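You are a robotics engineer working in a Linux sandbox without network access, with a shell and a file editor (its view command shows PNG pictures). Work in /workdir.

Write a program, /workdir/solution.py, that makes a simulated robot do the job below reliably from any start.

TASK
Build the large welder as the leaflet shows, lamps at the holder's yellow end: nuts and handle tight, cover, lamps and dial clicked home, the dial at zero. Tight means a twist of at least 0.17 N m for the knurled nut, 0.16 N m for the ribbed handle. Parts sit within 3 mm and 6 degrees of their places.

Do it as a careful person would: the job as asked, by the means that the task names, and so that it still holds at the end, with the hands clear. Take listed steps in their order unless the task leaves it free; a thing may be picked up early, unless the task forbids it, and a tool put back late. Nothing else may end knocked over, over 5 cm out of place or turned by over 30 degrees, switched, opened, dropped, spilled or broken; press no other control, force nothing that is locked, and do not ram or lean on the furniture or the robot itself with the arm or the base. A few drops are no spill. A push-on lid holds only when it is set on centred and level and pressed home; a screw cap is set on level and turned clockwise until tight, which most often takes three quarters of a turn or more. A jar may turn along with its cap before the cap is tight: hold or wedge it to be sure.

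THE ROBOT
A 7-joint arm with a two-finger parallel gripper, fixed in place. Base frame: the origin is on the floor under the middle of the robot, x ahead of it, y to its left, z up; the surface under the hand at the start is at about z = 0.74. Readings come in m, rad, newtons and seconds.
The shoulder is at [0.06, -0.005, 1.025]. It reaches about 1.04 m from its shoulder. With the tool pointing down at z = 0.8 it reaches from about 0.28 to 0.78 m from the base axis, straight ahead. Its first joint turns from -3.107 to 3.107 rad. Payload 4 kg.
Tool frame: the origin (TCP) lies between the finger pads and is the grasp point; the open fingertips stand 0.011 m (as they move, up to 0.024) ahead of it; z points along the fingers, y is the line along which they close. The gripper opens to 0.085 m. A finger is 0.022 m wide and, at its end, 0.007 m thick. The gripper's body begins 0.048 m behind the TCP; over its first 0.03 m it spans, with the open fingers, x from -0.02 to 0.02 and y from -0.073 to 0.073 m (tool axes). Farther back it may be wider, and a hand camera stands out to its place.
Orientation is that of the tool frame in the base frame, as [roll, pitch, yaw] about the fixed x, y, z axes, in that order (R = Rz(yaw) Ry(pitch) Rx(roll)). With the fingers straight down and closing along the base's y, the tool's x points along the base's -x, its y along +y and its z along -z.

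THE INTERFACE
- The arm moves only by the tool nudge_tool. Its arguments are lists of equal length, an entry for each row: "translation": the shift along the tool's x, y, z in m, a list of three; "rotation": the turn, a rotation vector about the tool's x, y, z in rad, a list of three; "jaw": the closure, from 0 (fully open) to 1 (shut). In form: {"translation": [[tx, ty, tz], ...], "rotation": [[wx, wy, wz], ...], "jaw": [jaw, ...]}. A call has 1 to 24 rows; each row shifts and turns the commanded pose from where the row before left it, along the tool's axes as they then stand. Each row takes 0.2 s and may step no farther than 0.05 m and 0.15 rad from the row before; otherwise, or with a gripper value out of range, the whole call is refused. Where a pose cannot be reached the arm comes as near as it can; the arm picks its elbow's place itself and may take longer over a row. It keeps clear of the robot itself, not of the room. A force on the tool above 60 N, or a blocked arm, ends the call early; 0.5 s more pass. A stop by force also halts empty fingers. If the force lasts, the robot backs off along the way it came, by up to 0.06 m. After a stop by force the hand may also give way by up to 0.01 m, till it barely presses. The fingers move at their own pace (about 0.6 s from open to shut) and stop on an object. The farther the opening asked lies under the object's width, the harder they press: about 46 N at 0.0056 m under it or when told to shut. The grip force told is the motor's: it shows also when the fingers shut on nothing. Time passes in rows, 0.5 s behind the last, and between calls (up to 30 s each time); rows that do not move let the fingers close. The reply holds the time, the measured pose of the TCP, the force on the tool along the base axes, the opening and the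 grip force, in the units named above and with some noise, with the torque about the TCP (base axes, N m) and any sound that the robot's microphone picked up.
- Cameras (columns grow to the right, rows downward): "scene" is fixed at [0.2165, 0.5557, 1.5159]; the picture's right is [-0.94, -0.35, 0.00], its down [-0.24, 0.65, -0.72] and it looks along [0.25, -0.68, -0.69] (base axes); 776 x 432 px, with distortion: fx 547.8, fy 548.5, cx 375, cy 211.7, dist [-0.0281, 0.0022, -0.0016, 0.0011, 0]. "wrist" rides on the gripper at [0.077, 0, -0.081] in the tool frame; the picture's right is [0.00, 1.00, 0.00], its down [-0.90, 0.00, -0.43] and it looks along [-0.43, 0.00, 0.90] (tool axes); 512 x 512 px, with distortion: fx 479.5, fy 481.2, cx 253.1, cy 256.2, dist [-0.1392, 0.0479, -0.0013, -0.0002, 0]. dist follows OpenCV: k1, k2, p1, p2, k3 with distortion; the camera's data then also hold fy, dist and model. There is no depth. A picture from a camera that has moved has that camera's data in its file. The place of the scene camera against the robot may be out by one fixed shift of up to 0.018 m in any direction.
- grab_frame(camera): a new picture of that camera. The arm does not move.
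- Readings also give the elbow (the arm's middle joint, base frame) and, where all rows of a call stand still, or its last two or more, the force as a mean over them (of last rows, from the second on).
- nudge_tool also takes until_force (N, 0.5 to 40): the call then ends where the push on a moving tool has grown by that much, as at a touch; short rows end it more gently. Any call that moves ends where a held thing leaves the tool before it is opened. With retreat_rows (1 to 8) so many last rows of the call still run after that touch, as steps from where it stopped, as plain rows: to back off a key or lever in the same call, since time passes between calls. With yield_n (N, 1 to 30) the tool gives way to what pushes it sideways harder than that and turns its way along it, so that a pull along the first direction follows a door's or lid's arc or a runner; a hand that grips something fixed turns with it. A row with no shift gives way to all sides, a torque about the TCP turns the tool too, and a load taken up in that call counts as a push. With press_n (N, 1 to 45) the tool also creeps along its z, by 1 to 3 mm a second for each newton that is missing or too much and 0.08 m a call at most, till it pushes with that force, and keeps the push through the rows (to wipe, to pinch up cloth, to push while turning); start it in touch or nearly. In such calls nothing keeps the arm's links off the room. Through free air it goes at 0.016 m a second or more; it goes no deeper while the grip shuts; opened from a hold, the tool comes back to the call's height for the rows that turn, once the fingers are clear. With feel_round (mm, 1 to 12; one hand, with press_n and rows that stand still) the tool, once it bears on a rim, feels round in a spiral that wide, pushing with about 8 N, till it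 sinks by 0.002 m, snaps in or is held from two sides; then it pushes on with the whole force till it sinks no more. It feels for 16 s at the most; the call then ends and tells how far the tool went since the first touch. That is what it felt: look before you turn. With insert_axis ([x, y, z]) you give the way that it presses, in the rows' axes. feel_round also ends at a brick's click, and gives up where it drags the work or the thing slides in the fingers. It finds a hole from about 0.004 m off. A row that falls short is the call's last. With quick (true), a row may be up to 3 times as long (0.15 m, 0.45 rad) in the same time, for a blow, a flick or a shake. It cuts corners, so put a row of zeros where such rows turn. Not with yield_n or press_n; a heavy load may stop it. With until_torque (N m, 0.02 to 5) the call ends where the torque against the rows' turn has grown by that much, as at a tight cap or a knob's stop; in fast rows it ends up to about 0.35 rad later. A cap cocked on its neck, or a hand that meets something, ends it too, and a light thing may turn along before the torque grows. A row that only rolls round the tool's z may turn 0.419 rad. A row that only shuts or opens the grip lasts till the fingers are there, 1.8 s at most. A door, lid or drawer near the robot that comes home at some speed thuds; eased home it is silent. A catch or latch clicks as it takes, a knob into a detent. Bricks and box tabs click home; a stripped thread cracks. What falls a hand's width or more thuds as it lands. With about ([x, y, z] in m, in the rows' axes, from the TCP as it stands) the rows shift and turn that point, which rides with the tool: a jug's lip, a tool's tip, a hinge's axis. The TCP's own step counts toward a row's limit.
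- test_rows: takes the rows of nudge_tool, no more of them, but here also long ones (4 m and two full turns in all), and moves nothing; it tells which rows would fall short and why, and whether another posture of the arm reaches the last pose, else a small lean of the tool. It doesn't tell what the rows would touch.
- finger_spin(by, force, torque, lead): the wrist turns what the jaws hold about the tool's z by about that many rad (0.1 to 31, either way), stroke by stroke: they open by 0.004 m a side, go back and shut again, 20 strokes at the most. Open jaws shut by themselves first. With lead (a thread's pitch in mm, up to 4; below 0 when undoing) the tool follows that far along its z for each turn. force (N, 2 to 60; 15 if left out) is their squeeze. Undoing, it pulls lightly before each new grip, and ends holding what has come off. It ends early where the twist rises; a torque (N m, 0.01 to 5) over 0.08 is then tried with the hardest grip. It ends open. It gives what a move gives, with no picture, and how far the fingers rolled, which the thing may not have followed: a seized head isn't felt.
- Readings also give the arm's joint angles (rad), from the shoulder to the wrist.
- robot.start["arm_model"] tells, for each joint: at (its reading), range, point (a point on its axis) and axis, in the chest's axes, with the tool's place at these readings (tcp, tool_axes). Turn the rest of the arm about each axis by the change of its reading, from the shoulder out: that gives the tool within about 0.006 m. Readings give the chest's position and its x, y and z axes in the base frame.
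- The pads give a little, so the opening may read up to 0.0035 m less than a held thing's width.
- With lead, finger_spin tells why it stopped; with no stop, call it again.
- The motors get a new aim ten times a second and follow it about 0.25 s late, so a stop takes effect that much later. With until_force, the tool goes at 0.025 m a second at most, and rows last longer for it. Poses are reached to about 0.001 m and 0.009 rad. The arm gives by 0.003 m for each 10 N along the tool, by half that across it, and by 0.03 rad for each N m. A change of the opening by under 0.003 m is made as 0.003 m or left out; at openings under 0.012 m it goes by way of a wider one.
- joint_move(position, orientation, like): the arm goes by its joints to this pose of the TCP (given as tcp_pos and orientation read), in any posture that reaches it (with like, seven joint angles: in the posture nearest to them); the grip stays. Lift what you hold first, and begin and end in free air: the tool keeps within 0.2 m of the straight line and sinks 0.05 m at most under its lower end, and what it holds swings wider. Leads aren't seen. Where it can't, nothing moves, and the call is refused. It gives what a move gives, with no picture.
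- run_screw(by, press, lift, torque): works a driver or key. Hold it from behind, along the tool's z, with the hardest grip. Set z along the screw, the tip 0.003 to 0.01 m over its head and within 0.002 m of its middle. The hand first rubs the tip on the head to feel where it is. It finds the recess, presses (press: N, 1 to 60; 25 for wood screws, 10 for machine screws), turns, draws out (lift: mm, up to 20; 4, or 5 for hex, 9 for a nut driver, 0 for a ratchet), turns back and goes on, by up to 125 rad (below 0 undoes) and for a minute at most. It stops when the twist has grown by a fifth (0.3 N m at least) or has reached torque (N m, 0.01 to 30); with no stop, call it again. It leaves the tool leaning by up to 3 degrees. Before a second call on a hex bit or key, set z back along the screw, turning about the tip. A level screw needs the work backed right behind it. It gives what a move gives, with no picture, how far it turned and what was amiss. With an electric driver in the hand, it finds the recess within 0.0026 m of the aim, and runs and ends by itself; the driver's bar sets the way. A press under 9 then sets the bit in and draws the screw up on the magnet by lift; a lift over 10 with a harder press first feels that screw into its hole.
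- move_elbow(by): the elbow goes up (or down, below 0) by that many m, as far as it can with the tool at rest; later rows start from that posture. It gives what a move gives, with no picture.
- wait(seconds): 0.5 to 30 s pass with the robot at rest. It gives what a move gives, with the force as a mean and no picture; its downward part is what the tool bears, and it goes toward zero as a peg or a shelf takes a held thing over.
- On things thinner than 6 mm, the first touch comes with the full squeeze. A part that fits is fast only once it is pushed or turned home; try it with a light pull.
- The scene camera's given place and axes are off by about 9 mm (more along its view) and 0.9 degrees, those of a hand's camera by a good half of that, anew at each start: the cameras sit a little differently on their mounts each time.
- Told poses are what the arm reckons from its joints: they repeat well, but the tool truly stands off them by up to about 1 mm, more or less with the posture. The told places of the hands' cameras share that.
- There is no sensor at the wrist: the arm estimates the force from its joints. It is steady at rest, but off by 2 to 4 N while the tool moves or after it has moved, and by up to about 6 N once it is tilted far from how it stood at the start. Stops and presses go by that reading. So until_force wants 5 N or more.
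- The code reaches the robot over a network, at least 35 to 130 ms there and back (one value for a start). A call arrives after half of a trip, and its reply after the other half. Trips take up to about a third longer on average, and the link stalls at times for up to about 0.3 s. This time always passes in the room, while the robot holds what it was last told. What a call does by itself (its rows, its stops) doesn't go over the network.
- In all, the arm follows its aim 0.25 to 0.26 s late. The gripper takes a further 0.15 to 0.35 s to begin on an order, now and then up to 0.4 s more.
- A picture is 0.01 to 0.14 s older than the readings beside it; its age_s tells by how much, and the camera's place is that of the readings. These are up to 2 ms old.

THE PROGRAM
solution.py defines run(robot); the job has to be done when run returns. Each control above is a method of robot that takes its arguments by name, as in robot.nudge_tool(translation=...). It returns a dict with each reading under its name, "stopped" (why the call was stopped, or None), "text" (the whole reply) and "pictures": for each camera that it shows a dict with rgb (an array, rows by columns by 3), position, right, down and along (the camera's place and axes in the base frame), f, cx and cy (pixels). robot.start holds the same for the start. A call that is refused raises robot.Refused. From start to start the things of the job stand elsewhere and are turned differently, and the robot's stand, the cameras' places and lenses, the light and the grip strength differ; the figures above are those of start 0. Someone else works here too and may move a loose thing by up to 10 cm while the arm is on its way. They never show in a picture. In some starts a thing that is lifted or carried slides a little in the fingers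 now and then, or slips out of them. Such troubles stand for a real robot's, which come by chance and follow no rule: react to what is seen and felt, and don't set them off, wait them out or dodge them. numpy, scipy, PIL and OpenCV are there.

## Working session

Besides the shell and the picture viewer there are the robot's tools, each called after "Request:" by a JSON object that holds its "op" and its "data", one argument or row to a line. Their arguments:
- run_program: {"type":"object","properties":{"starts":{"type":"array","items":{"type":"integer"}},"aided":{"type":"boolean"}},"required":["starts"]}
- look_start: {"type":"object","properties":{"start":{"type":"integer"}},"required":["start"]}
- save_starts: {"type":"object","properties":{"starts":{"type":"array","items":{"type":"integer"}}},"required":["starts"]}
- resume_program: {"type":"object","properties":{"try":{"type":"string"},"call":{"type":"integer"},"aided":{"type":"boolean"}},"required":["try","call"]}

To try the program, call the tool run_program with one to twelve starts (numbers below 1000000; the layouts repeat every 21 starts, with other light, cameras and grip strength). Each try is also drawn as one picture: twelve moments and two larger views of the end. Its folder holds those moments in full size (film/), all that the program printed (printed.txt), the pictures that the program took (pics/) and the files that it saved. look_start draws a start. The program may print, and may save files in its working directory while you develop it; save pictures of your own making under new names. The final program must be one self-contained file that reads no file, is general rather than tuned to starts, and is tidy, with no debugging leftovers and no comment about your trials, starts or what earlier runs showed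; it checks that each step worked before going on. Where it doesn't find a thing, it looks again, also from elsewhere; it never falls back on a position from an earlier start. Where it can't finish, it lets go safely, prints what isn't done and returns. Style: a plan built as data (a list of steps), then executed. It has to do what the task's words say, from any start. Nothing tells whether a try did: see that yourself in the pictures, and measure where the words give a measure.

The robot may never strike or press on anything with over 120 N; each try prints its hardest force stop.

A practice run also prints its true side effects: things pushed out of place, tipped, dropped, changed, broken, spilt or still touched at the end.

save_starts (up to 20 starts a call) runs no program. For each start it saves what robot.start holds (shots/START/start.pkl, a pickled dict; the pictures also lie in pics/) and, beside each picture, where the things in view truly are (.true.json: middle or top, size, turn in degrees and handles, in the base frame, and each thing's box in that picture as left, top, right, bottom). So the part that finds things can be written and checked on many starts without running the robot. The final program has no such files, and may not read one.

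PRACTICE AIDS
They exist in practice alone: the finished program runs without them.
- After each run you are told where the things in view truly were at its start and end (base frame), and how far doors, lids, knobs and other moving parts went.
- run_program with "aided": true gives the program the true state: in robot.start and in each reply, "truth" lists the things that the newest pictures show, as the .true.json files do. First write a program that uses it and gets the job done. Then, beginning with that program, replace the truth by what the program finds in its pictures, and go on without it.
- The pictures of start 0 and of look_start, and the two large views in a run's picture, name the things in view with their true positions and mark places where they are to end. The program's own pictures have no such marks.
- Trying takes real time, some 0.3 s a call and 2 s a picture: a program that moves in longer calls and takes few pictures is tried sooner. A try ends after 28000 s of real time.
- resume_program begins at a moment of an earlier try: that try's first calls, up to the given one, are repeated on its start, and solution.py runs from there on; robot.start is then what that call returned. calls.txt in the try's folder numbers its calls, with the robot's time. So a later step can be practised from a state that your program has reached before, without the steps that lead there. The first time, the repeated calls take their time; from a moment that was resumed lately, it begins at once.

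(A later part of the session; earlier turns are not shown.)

```bash
cd /workdir; cat src/p1_geo.py
```

```text
"""Builds the large pipe welder as its leaflet shows.

Every part is a small model of boxes and rods. The hand camera is calibrated against the
holder and the fingers, the parts are found and measured by fitting their models to its
pictures, and PLAN is then carried out step by step, each step being checked.
"""
import itertools
from dataclasses import dataclass
from functools import cached_property, lru_cache, partial

import cv2
import numpy as np
from scipy.optimize import least_squares
from scipy.spatial.transform import Rotation

MM = 1e-3
PI = np.pi
TABLE = 0.74
X, Y, Z = np.eye(3)
inv = np.linalg.inv
norm = np.linalg.norm


# ---------------------------------------------------------------- poses

def pose(position=(0, 0, 0), rotation=np.eye(3)):
    T = np.eye(4)
    T[:3, :3], T[:3, 3] = rotation, position
    return T


def turn(vector):
    return pose(rotation=cv2.Rodrigues(np.array(vector, float))[0])


def rotvec(T):
    return Rotation.from_matrix(T[:3, :3]).as_rotvec()


def place(T, points):
    return np.asarray(points) @ T[:3, :3].T + T[:3, 3]


def twisted(T, twist, centre):
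    """T shifted by twist[:3] and turned about centre by twist[3:]."""
    return pose(centre + twist[:3]) @ turn(twist[3:]) @ pose(-centre) @ T


def apart(A, B):
    """Distance and angle between two poses."""
    return norm(A[:3, 3] - B[:3, 3]), norm(rotvec(inv(A) @ B))


def wrap(angle):
    return (angle + PI) % (2 * PI) - PI


def heading(vector):
    return np.arctan2(vector[1], vector[0])


def outward(angle):
    return np.array([np.cos(angle), np.sin(angle), 0.0])


def spread(low, high, step):
    """Middles of the equal pieces, none longer than step, that fill an interval."""
    count = max(1, int(np.ceil((high - low) / step)))
    return low + (np.arange(count) + 0.5) * (high - low) / count


def grid(*axes):
    return np.stack(np.meshgrid(*axes, indexing="ij"), -1).reshape(-1, len(axes))


# ---------------------------------------------------------------- shapes

(BENCH, BLUE, GOLD, GREEN, RED, BLACK, WHITE, GREY, WOOD, SHINY, HOLE, PAPER) = range(12)


def box(x0, x1, y0, y1, z0, z1, colour):
    return x0, x1, y0, y1, z0, z1, False, colour


def slab(x, y, z0, z1, colour):
    return box(-x, x, -y, y, z0, z1, colour)


def rod(radius, z0, z1, colour, x=0.0, y=0.0):
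    return x - radius, x + radius, y - radius, y + radius, z0, z1, True, colour


def spot(radius, z, colour=HOLE, x=0.0, y=0.0):
    """A hole or a round mark in a top face."""
    return rod(radius, z - 0.5, z, colour, x, y)


def patch(x0, x1, y0, y1, z, colour=HOLE):
    """A slot or a straight mark in a top face."""
    return box(x0, x1, y0, y1, z - 0.5, z, colour)


def pocket(x0, x1, y):
    """The walls round a pocket of the flange."""
    w, z = 1.5, (7.8, 11.5, BLACK)
    return (box(x0 - w, x0, -y - w, y + w, *z), box(x1, x1 + w, -y - w, y + w, *z),
            box(x0 - w, x1 + w, y, y + w, *z), box(x0 - w, x1 + w, -y - w, -y, *z))


class Shape:
    """Boxes and upright rods, given in mm. Where faces coincide, the later solid shows."""

    def __init__(self, *solids):
        table = np.array(solids, float)
        self.low, self.high = table[:, 0:6:2] * MM, table[:, 1:6:2] * MM
        self.middle, self.half = (self.high + self.low) / 2, (self.high - self.low) / 2
        self.round, self.colour = table[:, 6] > 0, table[:, 7].astype(int)
        self.corners = grid(*zip(self.low.min(0), self.high.max(0)))
        self.centre = self.corners.mean(0)
        self.radius = norm(self.corners[0] - self.centre)
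        self.spacing = np.clip(self.radius / 20, 1.0 * MM, 8 * MM)

    @cached_property
    def rims(self):
        """Points on the edges that don't depend on the point of view, with their tangents."""
        return [np.vstack(column) for column in zip(*self._rims())]

    def _rims(self):
        for middle, half, is_round in zip(self.middle, self.half, self.round):
            if is_round:
                angles = spread(0, 2 * PI, min(0.5, self.spacing / half[0]))
                ring = np.c_[np.cos(angles), np.sin(angles), 0 * angles]
                for side in (-1, 1):
                    yield middle + (ring + side * Z) * half, np.cross(Z, ring)
                continue
            for axis in np.flatnonzero(half > 1.2 * MM):
                steps = [[-h, h] for h in half]
                steps[axis] = spread(0.8 * MM - half[axis], half[axis] - 0.8 * MM, self.spacing)
                points = middle + grid(*steps)
                yield points, np.tile(np.eye(3)[axis], (len(points), 1))

    @cached_property
    def wires(self):
        """Points that cage the shape, close enough together for finding collisions."""
        points = [np.zeros((0, 3))]
        for middle, half, is_round in zip(self.middle, self.half, self.round):
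            lines = [np.linspace(-h, h, 2 + int(h / max(2 * MM, self.radius / 40))) for h in half]
            if is_round:
                ring = np.array([outward(a) for a in spread(0, 2 * PI, 0.53)]) * half
                points += [middle + ring + z * Z for z in lines[2]]
                continue
            for axis in range(3):
                points.append(middle + grid(*(lines[k] if k == axis else (-half[k], half[k]) for k in range(3))))
        return np.vstack(points)

    def edges(self, eye):
        """Points on the edges and outlines as seen from eye, with their tangents."""
        points, tangents = [self.rims[0]], [self.rims[1]]
        for index in np.flatnonzero(self.round & (self.half[:, 2] > 1.2 * MM)):
            middle, (radius, _, reach) = self.middle[index], self.half[index]
            sight = (eye - middle)[:2]
            if norm(sight) > 1.5 * radius:
                heights = spread(0.8 * MM - reach, reach - 0.8 * MM, self.spacing)
                for side in (-1, 1):
                    angle = heading(sight) + side * np.arccos(radius / norm(sight))
                    points.append(middle + radius * outward(angle) + np.outer(heights, Z))
                    tangents.append(np.tile(Z, (len(heights), 1)))
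        return np.vstack(points), np.vstack(tangents)

    def cast(self, origin, rays, shrink=0.0):
        """How far each ray goes to the first solid (inf where it misses), and which that is."""
        half = np.maximum(self.half - shrink, 1e-6)
        start = ((origin[..., None, :] - self.middle) / half).T.astype(np.float32)
        start = start.reshape(3, len(half), -1)
        way = (rays[:, None, :] / half).T.astype(np.float32) + np.float32(1e-9)
        centre, width = -start / way, abs(1 / way)
        if self.round.any():
            (sx, sy), (wx, wy) = start[:2, self.round], way[:2, self.round]
            square = wx * wx + wy * wy
            centre[:2, self.round] = -(sx * wx + sy * wy) / square
            width[:2, self.round] = np.sqrt(np.maximum(square - (sx * wy - sy * wx) ** 2, 0)) / square
        enter, leave = (centre - width).max(0), (centre + width).min(0)
        enter = np.where((enter < leave) & (leave > 0), enter, np.inf)
        enter *= 1 - 2e-5 * np.arange(len(half), dtype=np.float32)[:, None]
        return enter.min(0), enter.argmin(0)

    def distance(self, points):
        """Distance of points from the shape (below zero inside)."""
        offset = abs(points[:, None, :] - self.middle)
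        offset[:, self.round, 0] = norm(offset[:, self.round, :2], axis=2)
        offset[:, self.round, 1] = 0
        offset -= self.half
        return (norm(np.maximum(offset, 0), axis=2) + np.minimum(offset.max(2), 0)).min(1)


SIDES = (-1, 1)
STUD = 56.0


@dataclass(eq=False)
class Kind:
    """A kind of thing. Its frame has the origin under its middle, z up as it is fitted and
    x away from the holder's yellow end."""
    name: str
    shape: Shape
    count: int = 1
    same: int = 1       # turns about z in which it is the same; 0 for a round thing
    alike: int = 1      # turns about z in which it looks much the same
    rests: tuple = (0,)  # leans about y, in degrees, in which it stands or lies unless it has fallen
    ends: int = 1       # 2 where it is the same upside down
    echoes: tuple = ()  # shifts (mm) by which a fit may be out and still look fair
    hold: tuple = ()    # mm: height of the gripping point, how far the tips may pass it, widths across y and x


def lamp(name, colour):
    return Kind(name, Shape(rod(4.15, 0, 9.1, BLACK), rod(7.8, 9.1, 11.9, SHINY), rod(7.6, 9.1, 22.7, colour),
                            rod(5, 22.7, 24, colour)), same=0, rests=(90, 0, 180), hold=(18, 6, 15.6))


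def tube(name, radius, height, bore, colour, hold):
    return Kind(name, Shape(rod(radius, 0, height, colour), spot(bore, height, SHINY)),
                count=2, same=0, ends=2, hold=(*hold, 2 * radius))


HOLDER = Kind("holder", Shape(
    slab(97.9, 33.8, 0, 5.6, BLUE), box(-67.8, 78.1, -19.9, 19.9, 5.6, 35.9, BLUE),
    box(-78.1, -67.8, -19.9, 19.9, 5.6, 35.9, GOLD), patch(-67.3, 67.3, -10.8, 10.8, 35.9, BLUE),
    *[rod(5.4, 5.6, 8.8, SHINY, 88 * i, 21.9 * j) for i in SIDES for j in SIDES]), alike=2)
LEAFLET = Kind("leaflet", Shape(box(0, 3, -210, 210, 0, 297, PAPER)), rests=(30,),
               echoes=tuple(5 * k * Y for k in range(-6, 7)))
STAND = Kind("leaflet's stand", Shape(box(3, 192, -213, 213, 0, 3, PAPER)))
RACK = Kind("rack", Shape(
    slab(114.8, 18, 0, 23.7, WOOD), *[spot(r, 23.7, HOLE, 48 * i - 96) for i, r in enumerate((6.7, 6.7, 4.7, 5.2, 5.2))]),
    alike=2)
PLATE = Kind("heating plate", Shape(
    slab(65.9, 10.05, 0, 69.9, GREY), spot(4.35, 69.9), *[spot(6.4, 69.9, HOLE, 27 * i) for i in SIDES],
    *[rod(r, low, high, SHINY, STUD * i) for r, low, high in ((2.9, 69.9, 109.8), (2.9, 109.8, 128.5), (2, 128.5, 129.6))
      for i in SIDES]), same=2, hold=(64, 16, 20))
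PROBE = Kind("temperature probe", Shape(
    rod(3.7, 0, 31.8, GOLD), rod(6, 31.8, 47, RED), rod(1.8, 47, 50.2, GOLD)), same=0, hold=(42, 8, 12.2))
HEATER = Kind("cartridge heater", Shape(
    rod(5.8, 0, 47.8, SHINY), rod(8.2, 47.8, 63.1, WHITE), rod(1.75, 63.1, 66.3, GOLD)),
    count=2, same=0, hold=(58, 8, 16.4))
CERAMIC = tube("ceramic spacer", 9, 23.4, 3.4, WHITE, hold=(18, 12))
SHIELD = Kind("heat shield", Shape(
    slab(69.9, 23.9, 13.6, 14.8, GREY), *[box(-69.9, 69.9, 23.3 * j - 0.6, 23.3 * j + 0.6, 0, 13.6, SHINY) for j in SIDES],
    patch(-35.8, 35.8, -4.8, 4.8, 14.8), *[spot(3.6, 14.8, HOLE, STUD * i) for i in SIDES]),
    same=2, hold=(11, 8, 48))
SPACER = tube("short spacer", 8.7, 13.8, 4.2, BLACK, hold=(10, 7))
FLANGE = Kind("mounting flange", Shape(
    slab(75, 28.85, 0, 7.8, BLACK), *[spot(3.85, 7.8, HOLE, STUD * i) for i in SIDES],
    *pocket(-40.9, -12.9, 12), *pocket(-8, 42, 16.55),
    *[box(67 * i - 2.8, 67 * i + 2.8, 21.9 * j - 2.8, 21.9 * j + 2.8, 7.8, 14.7, BLACK) for i in SIDES for j in SIDES]),
    alike=2, hold=(6, 5, 58))
NUT = tube("knurled nut", 10.9, 12, 3.4, GOLD, hold=(9, 5.5))
THERMOSTAT = Kind("thermostat", Shape(
    slab(12.8, 11, 0, 15.4, BLACK), slab(14.4, 11.4, 15.4, 16.2, GREY), rod(2.6, 16.2, 38, SHINY),
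    rod(4.85, 16.2, 18.1, SHINY), patch(-11.5, 11.5, -9.7, -7.3, 16.2, GREY),
    *[box(12.8, 16.4, 6.1 * j - 2.4, 6.1 * j + 2.4, 5.6, 6.6, GOLD) for j in SIDES]),
    alike=4, hold=(14, 8, 23, 29.5))
COOLER = Kind("cooler", Shape(
    slab(23.6, 15.5, 0, 13.9, SHINY), box(-23.6, 16.5, -15.5, 15.5, 13.9, 14.4, GREY),
    *[patch(x, x + 2, -15.5, 15.5, 13.9) for x in (16.5, 20)]),
    alike=4, echoes=tuple(3.5 * k * X for k in (-2, -1, 1, 2)), hold=(11, 6, 31, 48))
COVER = Kind("cover", Shape(
    slab(74.8, 28.9, 0, 28, GREEN), spot(11, 28, WHITE, -59, -14), spot(11, 28, RED, -59, 14),
    *[spot(r, 28, colour, -59, 14 * j) for r, colour in ((6.75, GREEN), (4.5, HOLE)) for j in SIDES],
    spot(4.8, 28, HOLE, -26.9), rod(3.9, 28, 39.3, SHINY, 24)), alike=2, hold=(20, 13, 58))
DIAL = Kind("dial", Shape(rod(12.5, 0, 15.8, BLACK), patch(-1.5, 1.5, -12.4, -0.5, 15.8, WHITE)),
            alike=24, hold=(12, 9, 25))
WHITE_LAMP, RED_LAMP = lamp("white lamp", WHITE), lamp("red lamp", RED)
HANDLE = Kind("handle", Shape(
    rod(16.8, 0, 90.6, GREEN), rod(15, 90.6, 93, GREEN), rod(3.9, 0, 0.5, GREEN),
    *[spot(16.8, 13.3 + 12 * k, GREEN) for k in range(6)]), same=0, rests=(90, 0, 180), hold=(56, 16, 33.8))

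# The order of looking for things: a small one could be taken for a piece of a larger one.
GROUPS = ((LEAFLET, RACK), (COVER, PLATE, FLANGE, SHIELD, HANDLE), (COOLER, THERMOSTAT, HEATER, PROBE),
          (DIAL, NUT, SPACER, CERAMIC, RED_LAMP, WHITE_LAMP))


@dataclass(eq=False)
class Thing:
    """One thing of a kind, where it is taken to be."""
    kind: Kind
    pose: np.ndarray
    score: float = 0.0
    loose: bool = True

    @property
    def shape(self):
        return self.kind.shape

    @property
    def centre(self):
        return place(self.pose, self.shape.centre)

    @property
    def fallen(self):
        return all(abs(np.arccos(np.clip(self.pose[2, 2], -1, 1)) - np.radians(lean)) > 0.12 for lean in self.kind.rests)

    def cast(self, origin, rays, shrink=0.0):
        return self.shape.cast(place(inv(self.pose), origin), rays @ self.pose[:3, :3], shrink)

    def distance(self, points):
        return self.shape.distance(place(inv(self.pose), points))


def resting(kind, fallen=False, floor=TABLE):
    """The poses in which a kind rests, its centre over the origin: as usual, or on any face."""
    attitudes = [turn(np.radians(lean) * Y) for lean in kind.rests]
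    if fallen:
        sides = [turn(PI / 2 * Y) @ turn(PI / 2 * k * Z) for k in range(4 // (kind.same or 4))]
        attitudes = [np.eye(4), *sides] + [turn(PI * Y)] * (kind.ends == 1)
    return [pose(place(T, kind.shape.centre) * [-1, -1, 0] + (floor - place(T, kind.shape.corners)[:, 2].min()) * Z) @ T
            for T in attitudes]


def gap(one, other, enough):
    """The distance between two things, or enough where they are farther apart than that."""
    for a, b in ((one, other), (other, one)):
        if a.distance([b.centre])[0] > b.shape.radius + enough:
            return enough
    for a, b in ((one, other), (other, one)):
        points = place(inv(a.pose) @ b.pose, b.shape.wires)
        points = points[((points > a.shape.corners[0] - enough) & (points < a.shape.corners[-1] + enough)).all(1)]
        if len(points):
            enough = min(enough, a.shape.distance(points).min())
    return enough


def tip_ahead(width):
    """How far the fingertips stand ahead of the TCP at this opening."""
    return np.sqrt(0.05685 ** 2 - (width / 2 - 0.0053) ** 2) - 0.0323


# Boxes of a finger: x, y outward from its gripping face, z from its tip.
PADS = (-10.4, 11, 1.7, 6.85, -37, -2.9), (-10.4, 0, 0, 1.7, -37, -4.5), (-6, 6, 0, 1.7, -12, 0)
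SHADE = (-12, 12, -0.7, 8, -39, 0.7), (-9, 9, 7, 17, -40, -6), (-15, 15, 3, 60, -62, -36)
BULK = ((-11, 11, 0, 7, -38, -3), (-9.7, 9.7, 0, 7, -4, -1.2), (-7.5, 7.5, 0, 7, -2, 0),
        (-8, 8, 7, 15, -38, -6), (-14, 14, 3, 24, -50, -30), (-20, 20, 3, 38, -70, -44))
PALM = Kind("palm", Shape(slab(20, 73, -85, -48, BLACK), rod(46, -150, -78, BLACK),
                          box(35, 100, -47, 47, -140, -70, BLACK), box(-63, -40, -28, 28, -125, -88, BLACK)))
WRIST = Kind("wrist", Shape(rod(48, -350, -150, WHITE)))


@lru_cache(200)
def jaws(width, boxes):
    """Both fingers in the tool frame."""
    tip, inner = tip_ahead(width) / MM, width / 2 / MM
    return Kind("fingers", Shape(*[
        box(x0, x1, *sorted((side * (inner + y0), side * (inner + y1))), tip + z0, tip + z1, BLACK)
        for x0, x1, y0, y1, z0, z1 in boxes for side in SIDES]))
```

```bash
cd /workdir; cat src/p2_see.py
```

```text
# ---------------------------------------------------------------- pictures

CAMERA = pose((0.0769, 0, -0.0813)) @ turn(-0.4446 * Y) @ turn(PI / 2 * Z)  # in the tool frame
SIZE, FOCAL = 544, 480.0
LENS = np.array([[FOCAL, 0, (SIZE - 1) / 2], [0, FOCAL, (SIZE - 1) / 2], [0, 0, 1]])

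# Colours as (brightness, red less green, blue less green) in logarithms, relative to the
# bench top: label, mean, spread, weight.
PALETTE = (
    (BENCH, (-0.1, 0.0, 0.0), (0.2, 0.012, 0.02), 10),
    (BENCH, (-0.55, 0.005, -0.01), (0.2, 0.02, 0.035), 2),
    (BLUE, (-0.85, -0.5, 0.95), (0.35, 0.18, 0.2), 2),
    (GOLD, (-0.35, 0.14, -0.65), (0.35, 0.06, 0.25), 1),
    (GREEN, (-0.85, -1.7, -0.72), (0.35, 0.7, 0.18), 2),
    (RED, (-0.65, 1.15, 0.27), (0.3, 0.35, 0.1), 1),
    (BLACK, (-0.78, -0.1, 0.22), (0.22, 0.022, 0.04), 1),
    (BLACK, (-1.55, -0.02, 0.07), (0.35, 0.06, 0.09), 2),
    (WHITE, (0.4, -0.075, 0.135), (0.13, 0.016, 0.024), 0.5),
    (WHITE, (-0.08, -0.042, 0.088), (0.2, 0.018, 0.03), 0.5),
    (GREY, (0.2, -0.11, 0.21), (0.26, 0.02, 0.026), 1),
    (WOOD, (-0.27, 0.13, -0.11), (0.14, 0.025, 0.035), 0.5),
    (WOOD, (-1.0, 0.16, -0.12), (0.25, 0.035, 0.045), 0.5),
)

# How well a pixel's label (column) suits a model's colour (row).
SUITS = np.eye(12, dtype=np.float32)
SUITS[WHITE, [GREY, BENCH]] = 0.5, 0.3
SUITS[GREY, WHITE] = 0.7
SUITS[SHINY, [GREY, WHITE, BLACK, BENCH, GOLD]] = 1, 1, 0.8, 0.7, 0.5
SUITS[HOLE, [BLACK, BENCH, WOOD]] = 1, 0.5, 0.5
SUITS[PAPER, [WHITE, GREY, BLACK, BLUE, GREEN, RED, GOLD]] = 1, 1, 0.6, 0.6, 0.6, 0.6, 0.6


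def tones(rgb):
    light = np.log(cv2.GaussianBlur(rgb.astype(np.float32), (0, 0), 0.7) + 8)
    return cv2.transform(light, np.array([[1 / 3, 1 / 3, 1 / 3], [1, -1, 0], [0, -1, 1]]))


def bench_tone(rgb):
    """The colour of the bench top, which fills most of a picture of the work."""
    tone = tones(rgb)[::4, ::4].reshape(-1, 3)
    tan = (tone[:, 0] > 4) & (abs(tone[:, 1] - 0.14) < 0.16) & (abs(tone[:, 2] + 0.25) < 0.18)
    return np.median(tone[tan] if tan.any() else tone, axis=0)


def classify(rgb, bench):
    tone = cv2.split(tones(rgb) - bench)
    best = np.full(rgb.shape[:2], np.inf, np.float32)
    labels = np.zeros(rgb.shape[:2], np.uint8)
    for label, mean, width, weight in PALETTE:
        misfit = sum(np.square((t - m) / w) for t, m, w in zip(tone, mean, width))
        cost = (misfit + 6) * float(np.prod(width) / weight) ** 0.22
        labels[cost < best] = label
        best = np.minimum(best, cost)
    return labels


def camera_pose(picture):
    axes = np.c_[picture["right"], picture["down"], picture["along"]]
    return pose(picture["position"], Rotation.from_matrix(axes).as_matrix())


def lens_of(picture):
    matrix = [[picture["f"], 0, picture["cx"]], [0, picture.get("fy", picture["f"]), picture["cy"]], [0, 0, 1]]
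    return np.array(matrix, float), np.array(picture.get("dist", [0] * 5), float)


class View:
    """A picture of the hand camera with its distortion taken out."""

    def __init__(self, picture, tool, width, bench, mount):
        maps = cv2.initUndistortRectifyMap(*lens_of(picture), None, LENS, (SIZE, SIZE), cv2.CV_32FC1)
        rows, columns = picture["rgb"].shape[:2]
        self.rgb = cv2.remap(picture["rgb"], *maps, cv2.INTER_CUBIC, borderMode=cv2.BORDER_REPLICATE)
        self.inside = (maps[0] > 2) & (maps[0] < columns - 3) & (maps[1] > 2) & (maps[1] < rows - 3)
        self.labels = classify(self.rgb, bench)
        self.tool, self.width, self.told = tool, width, tool @ CAMERA
        self.fingers = Thing(jaws(width, PADS), tool)
        self.remount(mount)

    def remount(self, mount):
        self.pose = self.told @ mount
        self.eye = self.pose[:3, 3]
        self.open = self.inside.copy()
        hand = Thing(jaws(self.width, SHADE), self.tool)
        for low, high in zip(hand.shape.low, hand.shape.high):
            outline = cv2.convexHull(np.rint(self.project(place(hand.pose, grid(*zip(low, high))))).astype(np.int32))
            cv2.fillConvexPoly(self.open.view(np.uint8), outline, 0)
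        self.free = self.open.copy()

    def project(self, points):
        local = (points - self.eye) @ self.pose[:3, :3]
        return FOCAL * local[..., :2] / np.maximum(local[..., 2:], 0.01) + LENS[:2, 2]

    def rays(self, pixels):
        return np.c_[(pixels - LENS[:2, 2]) / FOCAL, np.ones(len(pixels))] @ self.pose[:3, :3].T

    def shows(self, points, mask=None):
        pixels = np.rint(self.project(points)).astype(int)
        u, v = np.clip(pixels, 0, SIZE - 1).T
        return (self.open if mask is None else mask)[v, u] & (pixels[:, 0] == u) & (pixels[:, 1] == v)

    def draw(self, thing, others=(), cells=48):
        """The thing's colours on a window of the picture (-1 beside it, -2 where others show
        there, -3 where they hide it), and that window."""
        outline = self.project(place(thing.pose, thing.shape.corners))
        low, high = np.clip(outline.min(0), 0, SIZE), np.clip(outline.max(0), 0, SIZE)
        step = max(1, round(np.sqrt(np.prod(high - low)) / cells))
        low, high = np.clip([low - 3 * step - 3, high + 3 * step + 3], 0, SIZE).astype(int)
        columns, rows = (np.arange(a, b, step) for a, b in zip(low, high))
        rays = self.rays(grid(rows, columns)[:, ::-1])
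        depth, solid = thing.cast(self.eye, rays)
        colours = np.where(depth < np.inf, thing.shape.colour[solid], -1)
        for other in others:
            colours = np.where(other.cast(self.eye, rays)[0] < depth, -2 - (depth < np.inf), colours)
        return colours.reshape(len(rows), len(columns)), np.s_[low[1]:high[1]:step, low[0]:high[0]:step]

    def explain(self, thing):
        """Takes the pixels that a known thing accounts for out of further searches."""
        colours, (rows, columns) = self.draw(thing, cells=110)
        window = np.s_[rows.start:rows.stop, columns.start:columns.stop]
        labels = self.labels[window]
        for colour in np.unique(colours[colours >= 0]):
            area = cv2.resize(np.uint8(colours == colour), None, fx=rows.step, fy=rows.step,
                              interpolation=cv2.INTER_NEAREST)
            area = cv2.dilate(area, np.ones((rows.step + 4,) * 2, np.uint8))[:labels.shape[0], :labels.shape[1]]
            self.free[window] &= ~((area > 0) & (SUITS[colour, labels] > 0) & (labels != BENCH))


# ---------------------------------------------------------------- fitting models to pictures

LEAST_SCORE = 0.3


def edge_terms(thing, view, blur, others=()):
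    """Matches the thing's visible edges with the picture's, within about blur pixels. Gives
    the edge points, pixels moved per metre moved, offsets in pixels and weights."""
    eye = place(inv(thing.pose), view.eye)
    points, tangents = thing.shape.edges(eye)
    world = place(thing.pose, points)
    keep = np.flatnonzero(view.shows(world, view.inside if thing is view.fingers else None))
    for cover in (thing, *others):
        if len(keep):
            keep = keep[cover.cast(view.eye, world[keep] - view.eye, 0.15 * MM)[0] > 0.999]
    if not len(keep):
        return np.zeros((0, 3)), np.zeros((0, 3)), np.zeros(0), np.zeros(0)
    world, sight = world[keep], world[keep] - view.eye
    across = np.cross(sight, tangents[keep] @ thing.pose[:3, :3].T)
    normal = across @ view.pose[:3, :2]
    length = norm(normal, axis=1, keepdims=True) + 1e-9
    slopes = FOCAL * across / length / (sight @ view.pose[:3, 2:3])
    steps = np.arange(-2.5 * blur - 1.5, 2.5 * blur + 1.6, 0.5)
    probes = np.float32(view.project(world)[:, None] + (normal / length)[:, None] * steps[:, None])
    profile = np.float32(cv2.remap(view.rgb, probes[..., 0], probes[..., 1], cv2.INTER_CUBIC))
    contrast = norm(profile[:, 3:] - profile[:, :-3], axis=2) / ((profile[:, 3:] + profile[:, :-3]).mean(2) + 60)
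    before, here, after = contrast[:, :-2], contrast[:, 1:-1], contrast[:, 2:]
    peak = (here > before) & (here >= after)
    offsets = steps[1:-4] + 0.75 + 0.25 * (after - before) / np.where(peak, 2 * here - before - after, 1)
    votes = peak * here ** 2 / (here ** 2 + 0.07 ** 2) * np.exp(-0.5 * (offsets / blur) ** 2)
    total = votes.sum(1)
    weights = total / (total + 0.15) * np.minimum(1, 3 * length[:, 0] / norm(sight, axis=1))
    return world, slopes, (votes * offsets).sum(1) / (total + 1e-9), weights


def jacobian(points, slopes, centre):
    return np.c_[slopes, np.cross(points - centre, slopes)]


def slide(thing, rise=0.0):
    """Freedom of a thing at rest: likely twists (rows), in the base frame."""
    spins = thing.kind.same != 0 or abs(thing.pose[2, 2]) < 0.9
    tips = 0.06 * thing.fallen
    return np.diag([0.01, 0.01, max(rise, tips / 30), tips, tips, 0.2 * spins])


def fit(thing, views, freedom=None, others=(), blurs=(4, 3, 2, 1.5, 1, 0.8, 0.8)):
    """A copy of the thing, moved within its freedom till its edges lie on those seen."""
    freedom = slide(thing) if freedom is None else freedom
    moved, amounts = Thing(thing.kind, thing.pose), np.zeros(len(freedom))
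    for blur in blurs:
        stiffness, pull = np.eye(len(freedom)), -amounts
        for view in views:
            points, slopes, offsets, weights = edge_terms(moved, view, blur, others)
            J = jacobian(points, slopes, moved.centre) @ freedom.T
            stiffness = stiffness + (J.T * weights) @ J / blur ** 2
            pull = pull + J.T @ (weights * offsets) / blur ** 2
        amounts = amounts + np.linalg.solve(stiffness, pull) * (1.4 if blur > 1 else 1)
        moved.pose = twisted(thing.pose, amounts @ freedom, thing.centre)
    return moved


def edge_score(thing, views, others=()):
    """The share of the thing's visible edges that the pictures bear out."""
    weights = np.concatenate([edge_terms(thing, view, 0.8, others)[3] for view in views])
    return weights.sum() / (len(weights) + 5)


def colour_score(thing, views, others=()):
    """How well the thing's colours fill its outline, and how far they end there."""
    counts, hits, margin, spill, total = np.zeros(12), np.zeros(12), 1.0, 0.0, 1.0
    for view in views:
        colours, window = view.draw(thing, others)
        labels, free, within = view.labels[window], view.free[window], colours >= 0
        if not within.any():
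            continue
        total += ((within + 0.5 * (colours == -3)) * view.open[window]).sum()
        counts += np.bincount(colours[within & free], minlength=12)
        hits += np.bincount(colours[within & free], SUITS[colours, labels][within & free], 12)
        near, far = (cv2.dilate(np.uint8(within), np.ones((k, k), np.uint8)) > 0 for k in (3, 7))
        margin += (far & ~near & view.open[window]).sum()
        spill += (far & ~near & free & (colours == -1) & (labels != BENCH)).sum()
    weights = np.sqrt(counts) * np.where(np.isin(np.arange(12), (SHINY, HOLE)), 0.4, 1)
    filled = (weights * hits / (counts + 1e-9)).sum() / (weights.sum() + 1e-9)
    return filled * (1 - 0.8 * spill / margin) * min(1, 2.5 * counts.sum() / total)


def rate(thing, views, others=()):
    thing.score = 1.15 * colour_score(thing, views, others) * edge_score(thing, views, others) if views else 0.0
    return thing


def merit(thing, views, others=()):
    """The score, with a bonus for yellow where the model has brass: that tells two ends apart."""
    yellows = [np.zeros(10)]
    for view in views * (GOLD in thing.shape.colour and thing.kind.alike > 1):
        colours, window = view.draw(thing, others, cells=200)
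        yellows.append(np.log(view.rgb[window][(colours == GOLD) & view.open[window]] + 8.0) @ (0.5, 0.5, -1) - 0.32)
    return rate(thing, views, others).score + np.clip(np.concatenate(yellows), -0.1, 0.5).mean()


def best_views(thing, views, most=4):
    """The views that show most of the thing, and largest."""
    probes = place(thing.pose, (thing.shape.corners + 2 * thing.shape.centre) / 3)
    worth = [view.shows(probes).mean() ** 2 / norm(view.eye - thing.centre) for view in views]
    return [views[i] for i in np.argsort(worth)[::-1][:most] if worth[i] > 0.3 * max(worth)]


def plan_view(thing):
    """Sample points of a thing at the origin as seen from above, with colours and weights;
    those just outside it expect bare bench."""
    reach = place(thing.pose, thing.shape.corners)[:, :2].max(0)
    step = np.clip(np.sqrt(np.prod(reach)) / 4, 2 * MM, 10 * MM)
    inner = np.vstack([grid(*(spread(-r, r, step) for r in reach)), place(thing.pose, thing.shape.middle[0])[:2]])
    outer = grid(*(spread(-r - 1.2 * step, r + 1.2 * step, step) for r in reach))
    flat = np.vstack([inner, outer])
    depth, solid = thing.cast(np.c_[flat, np.full(len(flat), 2.0)], np.tile(-Z, (len(flat), 1)))
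    hit = depth < np.inf
    top = np.flatnonzero(hit[:len(inner)])
    gaps = norm(flat[:, None] - flat[top], axis=2)
    rim = np.flatnonzero(~hit & (gaps.min(1) > 0.9 * step) & (gaps.min(1) < 1.9 * step))[::2]
    heights = 2.0 - depth[np.r_[top, top[gaps[rim].argmin(1)]]]
    colours = np.r_[thing.shape.colour[solid[top]], np.full(len(rim), BENCH)]
    weights = np.r_[np.full(len(top), 0.62 / len(top)), np.full(len(rim), 0.38 / len(rim))]
    return np.c_[flat[np.r_[top, rim]], heights], colours, weights


def scan(kind, rest, views, low, high, most):
    """The likeliest poses of a kind that rests in this way, its centre between two corners."""
    points, colours, weights = plan_view(Thing(kind, rest))
    cell = max(2 * MM, kind.shape.radius / 40)
    rim = int(kind.shape.radius * 1.5 / cell) + 4
    columns, rows = np.ceil((high - low)[:2] / cell).astype(int)
    size = (columns + 2 * rim, rows + 2 * rim)
    codes = [np.where(view.free, view.labels, len(SUITS) + np.uint8(~view.open)) for view in views]
    layers = {}

    def layer(colour, level):
        if (colour, level) not in layers:
            plane = np.array([[cell, 0, low[0] - rim * cell], [0, cell, low[1] - rim * cell], [0, 0, level * 2 * cell], [0, 0, 1]])
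            neutral = 1.0 if colour == BENCH else 0.33
            votes = np.uint8(100 * np.c_[np.r_[SUITS[colour], 0.2 * neutral, 0], [1] * len(SUITS) + [0.2, 0]])
            sums = np.zeros((size[1], size[0], 2), np.float32)
            for view, code in zip(views, codes):
                seen = cv2.warpPerspective(code, LENS @ (inv(view.pose) @ plane)[:3], size, borderValue=len(votes) - 1,
                                           flags=cv2.INTER_NEAREST | cv2.WARP_INVERSE_MAP)
                sums += cv2.LUT(cv2.merge([seen, seen]), np.resize(votes, (256, 1, 2)))
            layers[colour, level] = (sums[..., 0] + 30 * neutral) / (sums[..., 1] + 30)
        return layers[colour, level]

    period = 2 * PI if abs(rest[2, 2]) < 0.9 else 2 * PI / (kind.same or np.inf)
    best, best_yaw = np.zeros((2, rows, columns), np.float32)
    for yaw in spread(0, period, np.clip(2.2 * cell / kind.shape.radius, 0.05, 0.4)):
        total = np.zeros_like(best)
        shifts = np.rint(place(turn(yaw * Z), points)[:, :2] / cell).astype(int) + rim
        for (i, j), height, colour, weight in zip(shifts, points[:, 2], colours, weights):
            cv2.scaleAdd(layer(colour, round(height / 2 / cell))[j:j + rows, i:i + columns], weight, total, total)
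        best_yaw[total > best] = yaw
        best = np.maximum(best, total)
    found = []
    while len(found) < most and best.max() > 0.5:
        j, i = np.unravel_index(best.argmax(), best.shape)
        found.append(Thing(kind, pose((low[0] + i * cell, low[1] + j * cell, 0)) @ turn(best_yaw[j, i] * Z) @ rest, best[j, i]))
        cv2.circle(best, (int(i), int(j)), int(0.5 * kind.shape.radius / cell), 0, -1)
    return found


def floors(kind, low, high, known, fallen):
    """Heights at which a kind may rest between two corners, each with the corners of its area."""
    levels = [(TABLE + rise, low, high) for rise in ((0, 0.012) if kind.shape.radius < 0.035 else (0,))]
    for thing in known * fallen:
        corners = place(thing.pose, thing.shape.corners)
        area = np.maximum(low, corners.min(0)), np.minimum(high, corners.max(0))
        if thing.pose[2, 2] > 0.99 and thing.shape.radius > 0.06 and min((area[1] - area[0])[:2]) > 0.005:
            widest = np.argsort(-thing.shape.half[:, :2].prod(1))[:1 + (thing.kind is HOLDER)]
            levels += [(thing.pose[2, 3] + top, *area) for top in thing.shape.high[widest, 2]]
    return levels


def search(kinds, views, low, high, known, fallen, least, options=()):
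    """Finds one thing for each entry of kinds, with its centre between two corners. The best
    match is taken first and its pixels are then no longer free for the others."""
    options = list(options)
    for kind in dict.fromkeys(kinds):
        guesses = [guess for floor, *area in floors(kind, low, high, known, fallen) for rest in resting(kind, fallen, floor)
                   for guess in scan(kind, rest, views, *area, kinds.count(kind) + 1 + (floor == TABLE) * (2 + fallen * int(14 * norm(high - low))))]
        for guess in guesses:
            guess.score = colour_score(guess, best_views(guess, views, 2), beside(guess, known, 0.02))
        for guess in sorted(guesses, key=lambda guess: -guess.score)[:8 + 8 * fallen]:
            if guess.score > 0.15:
                seen = settle(guess, views, beside(guess, known))
                options += [seen] * all(not sunk(seen, other) for other in known if other.kind is not RACK)
    wanted, found = list(kinds), []
    while options:
        best = max(options, key=lambda option: option.score - 0.08 * (option.fallen + floats(option, known)))
        if best.score < least:
            break
        found.append(best)
        wanted.remove(best.kind)
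        for view in views:
            view.explain(best)
        options = [option for option in options if option.kind in wanted and not overlap(option, best)]
        for option in beside(best, options, 0.04):
            rate(option, best_views(option, views), beside(option, known + found))
    return found


def beside(thing, things, gap=0.08):
    return [other for other in things if other is not thing and other.distance([thing.centre])[0] < thing.shape.radius + gap]


def floats(thing, others):
    return headroom([thing]) > 0.004 and all(other.cast(thing.centre, -Z[None])[0][0] == np.inf for other in others)


def sunk(thing, other):
    """Whether the other one is in the way of the plumb line through the thing."""
    half = thing.centre[2] - TABLE - headroom([thing])
    return other.cast(thing.centre + (half - 0.001) * Z, -Z[None])[0][0] < 2 * half - 0.006


def overlap(one, other):
    return min(one.distance([other.centre])[0], other.distance([one.centre])[0]) < 0


def variants(thing):
    """The poses that could be taken for this one: turned about z, or end for end."""
    kind, lying = thing.kind, abs(thing.pose[2, 2]) < 0.5
    axis, turns = (Z, 2) if lying else (Y, 2) if 180 in kind.rests else (Z, min(kind.alike, 2 if thing.fallen else 24))
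    return [Thing(kind, twisted(thing.pose, np.r_[0, 0, 0, axis * 2 * PI * k / turns], thing.centre)) for k in range(turns)]


def settle(thing, views, others=(), rise=0.0005):
    """The best fit among a rough pose and its variants."""
    views = best_views(thing, views)
    freedom = slide(thing, 0.004 if len(views) > 1 and thing.shape.radius < 0.035 else rise)
    options = variants(thing)
    if len(options) > 4:
        options = variants(fit(thing, views, freedom, others))
        options = sorted(options, key=lambda option: -colour_score(option, views))[:2]
    worth = partial(merit, views=views, others=others)
    options = sorted((fit(option, views, freedom, others) for option in options), key=worth)[-2:]
    guesses = [option.pose @ pose(shift * MM) for option in options for shift in thing.kind.echoes]
    if thing.fallen and options[-1].score > 0.4:
        guesses += [pose(height * Z) @ options[-1].pose for height in (0.005, 0.01)]
    echoes = [fit(Thing(thing.kind, guess), views, freedom, others) for guess in guesses]
    return max(options + echoes, key=worth) if echoes else options[-1]


LOOSE = np.diag([0.02] * 3 + [0.05] * 3)
LEEWAY = np.r_[0.006, 0.006, 0.01, [0.012] * 3, 0.02, 0.02, 0.001, 1e-4, 1e-4, 0.1]


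def rough_mount(holder, views):
    """A first guess of the camera's place on the hand, from the holder as each view has it."""
    seen = []
    for view in views:
        for guess in scan(HOLDER, *resting(HOLDER), [view], holder.centre - 0.05, holder.centre + 0.05, 1):
            own = rate(fit(settle(guess, [view]), [view], LOOSE, blurs=(4, 4, 3, 3, 2, 2, 1, 1)), [view])
            if own.score > 0.5:
                seen.append((view, view.project(place(own.pose, own.shape.corners))))

    def misfit(amounts):
        corners = place(twisted(holder.pose, amounts[6:], holder.centre), holder.shape.corners)
        mount = twisted(np.eye(4), amounts[:6], np.zeros(3))
        local = [place(inv(view.told @ mount), corners) for view, _ in seen]
        errors = [FOCAL * p[:, :2] / p[:, 2:] + LENS[:2, 2] - pixels for p, (_, pixels) in zip(local, seen)]
        return np.r_[np.ravel(errors), amounts / LEEWAY]

    amounts = least_squares(misfit, np.zeros(12), x_scale=LEEWAY, loss="soft_l1").x
    holder.pose = twisted(holder.pose, amounts[6:], holder.centre)
    return twisted(np.eye(4), amounts[:6], np.zeros(3))


def calibrate(holder, views):
    """Fits the camera's place on the hand and the holder's on the bench together."""
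    mount, amounts = rough_mount(holder, views), np.zeros(12)
    start, better = holder.pose, mount
    for blur in (4, 4, 3, 3, 2, 2, 1.5, 1.5, 1, 1, 0.8, 0.8, 0.8):
        stiffness, pull = np.diag(LEEWAY ** -2.0), -amounts / LEEWAY ** 2
        for view in views:
            view.remount(better)
            for thing in (holder, view.fingers):
                points, slopes, offsets, weights = edge_terms(thing, view, blur)
                camera = -jacobian(place(inv(view.pose), points), slopes @ view.pose[:3, :3], 0)
                J = np.c_[camera, (thing is holder) * jacobian(points, slopes, start[:3, 3])]
                stiffness = stiffness + (J.T * weights) @ J / blur ** 2
                pull = pull + J.T @ (weights * offsets) / blur ** 2
        amounts = amounts + np.linalg.solve(stiffness, pull) * (1.4 if blur > 1 else 1)
        holder.pose = twisted(start, amounts[6:], start[:3, 3])
        better = mount @ twisted(np.eye(4), amounts[:6], np.zeros(3))
    for view in views:
        view.remount(better)
    return better
```

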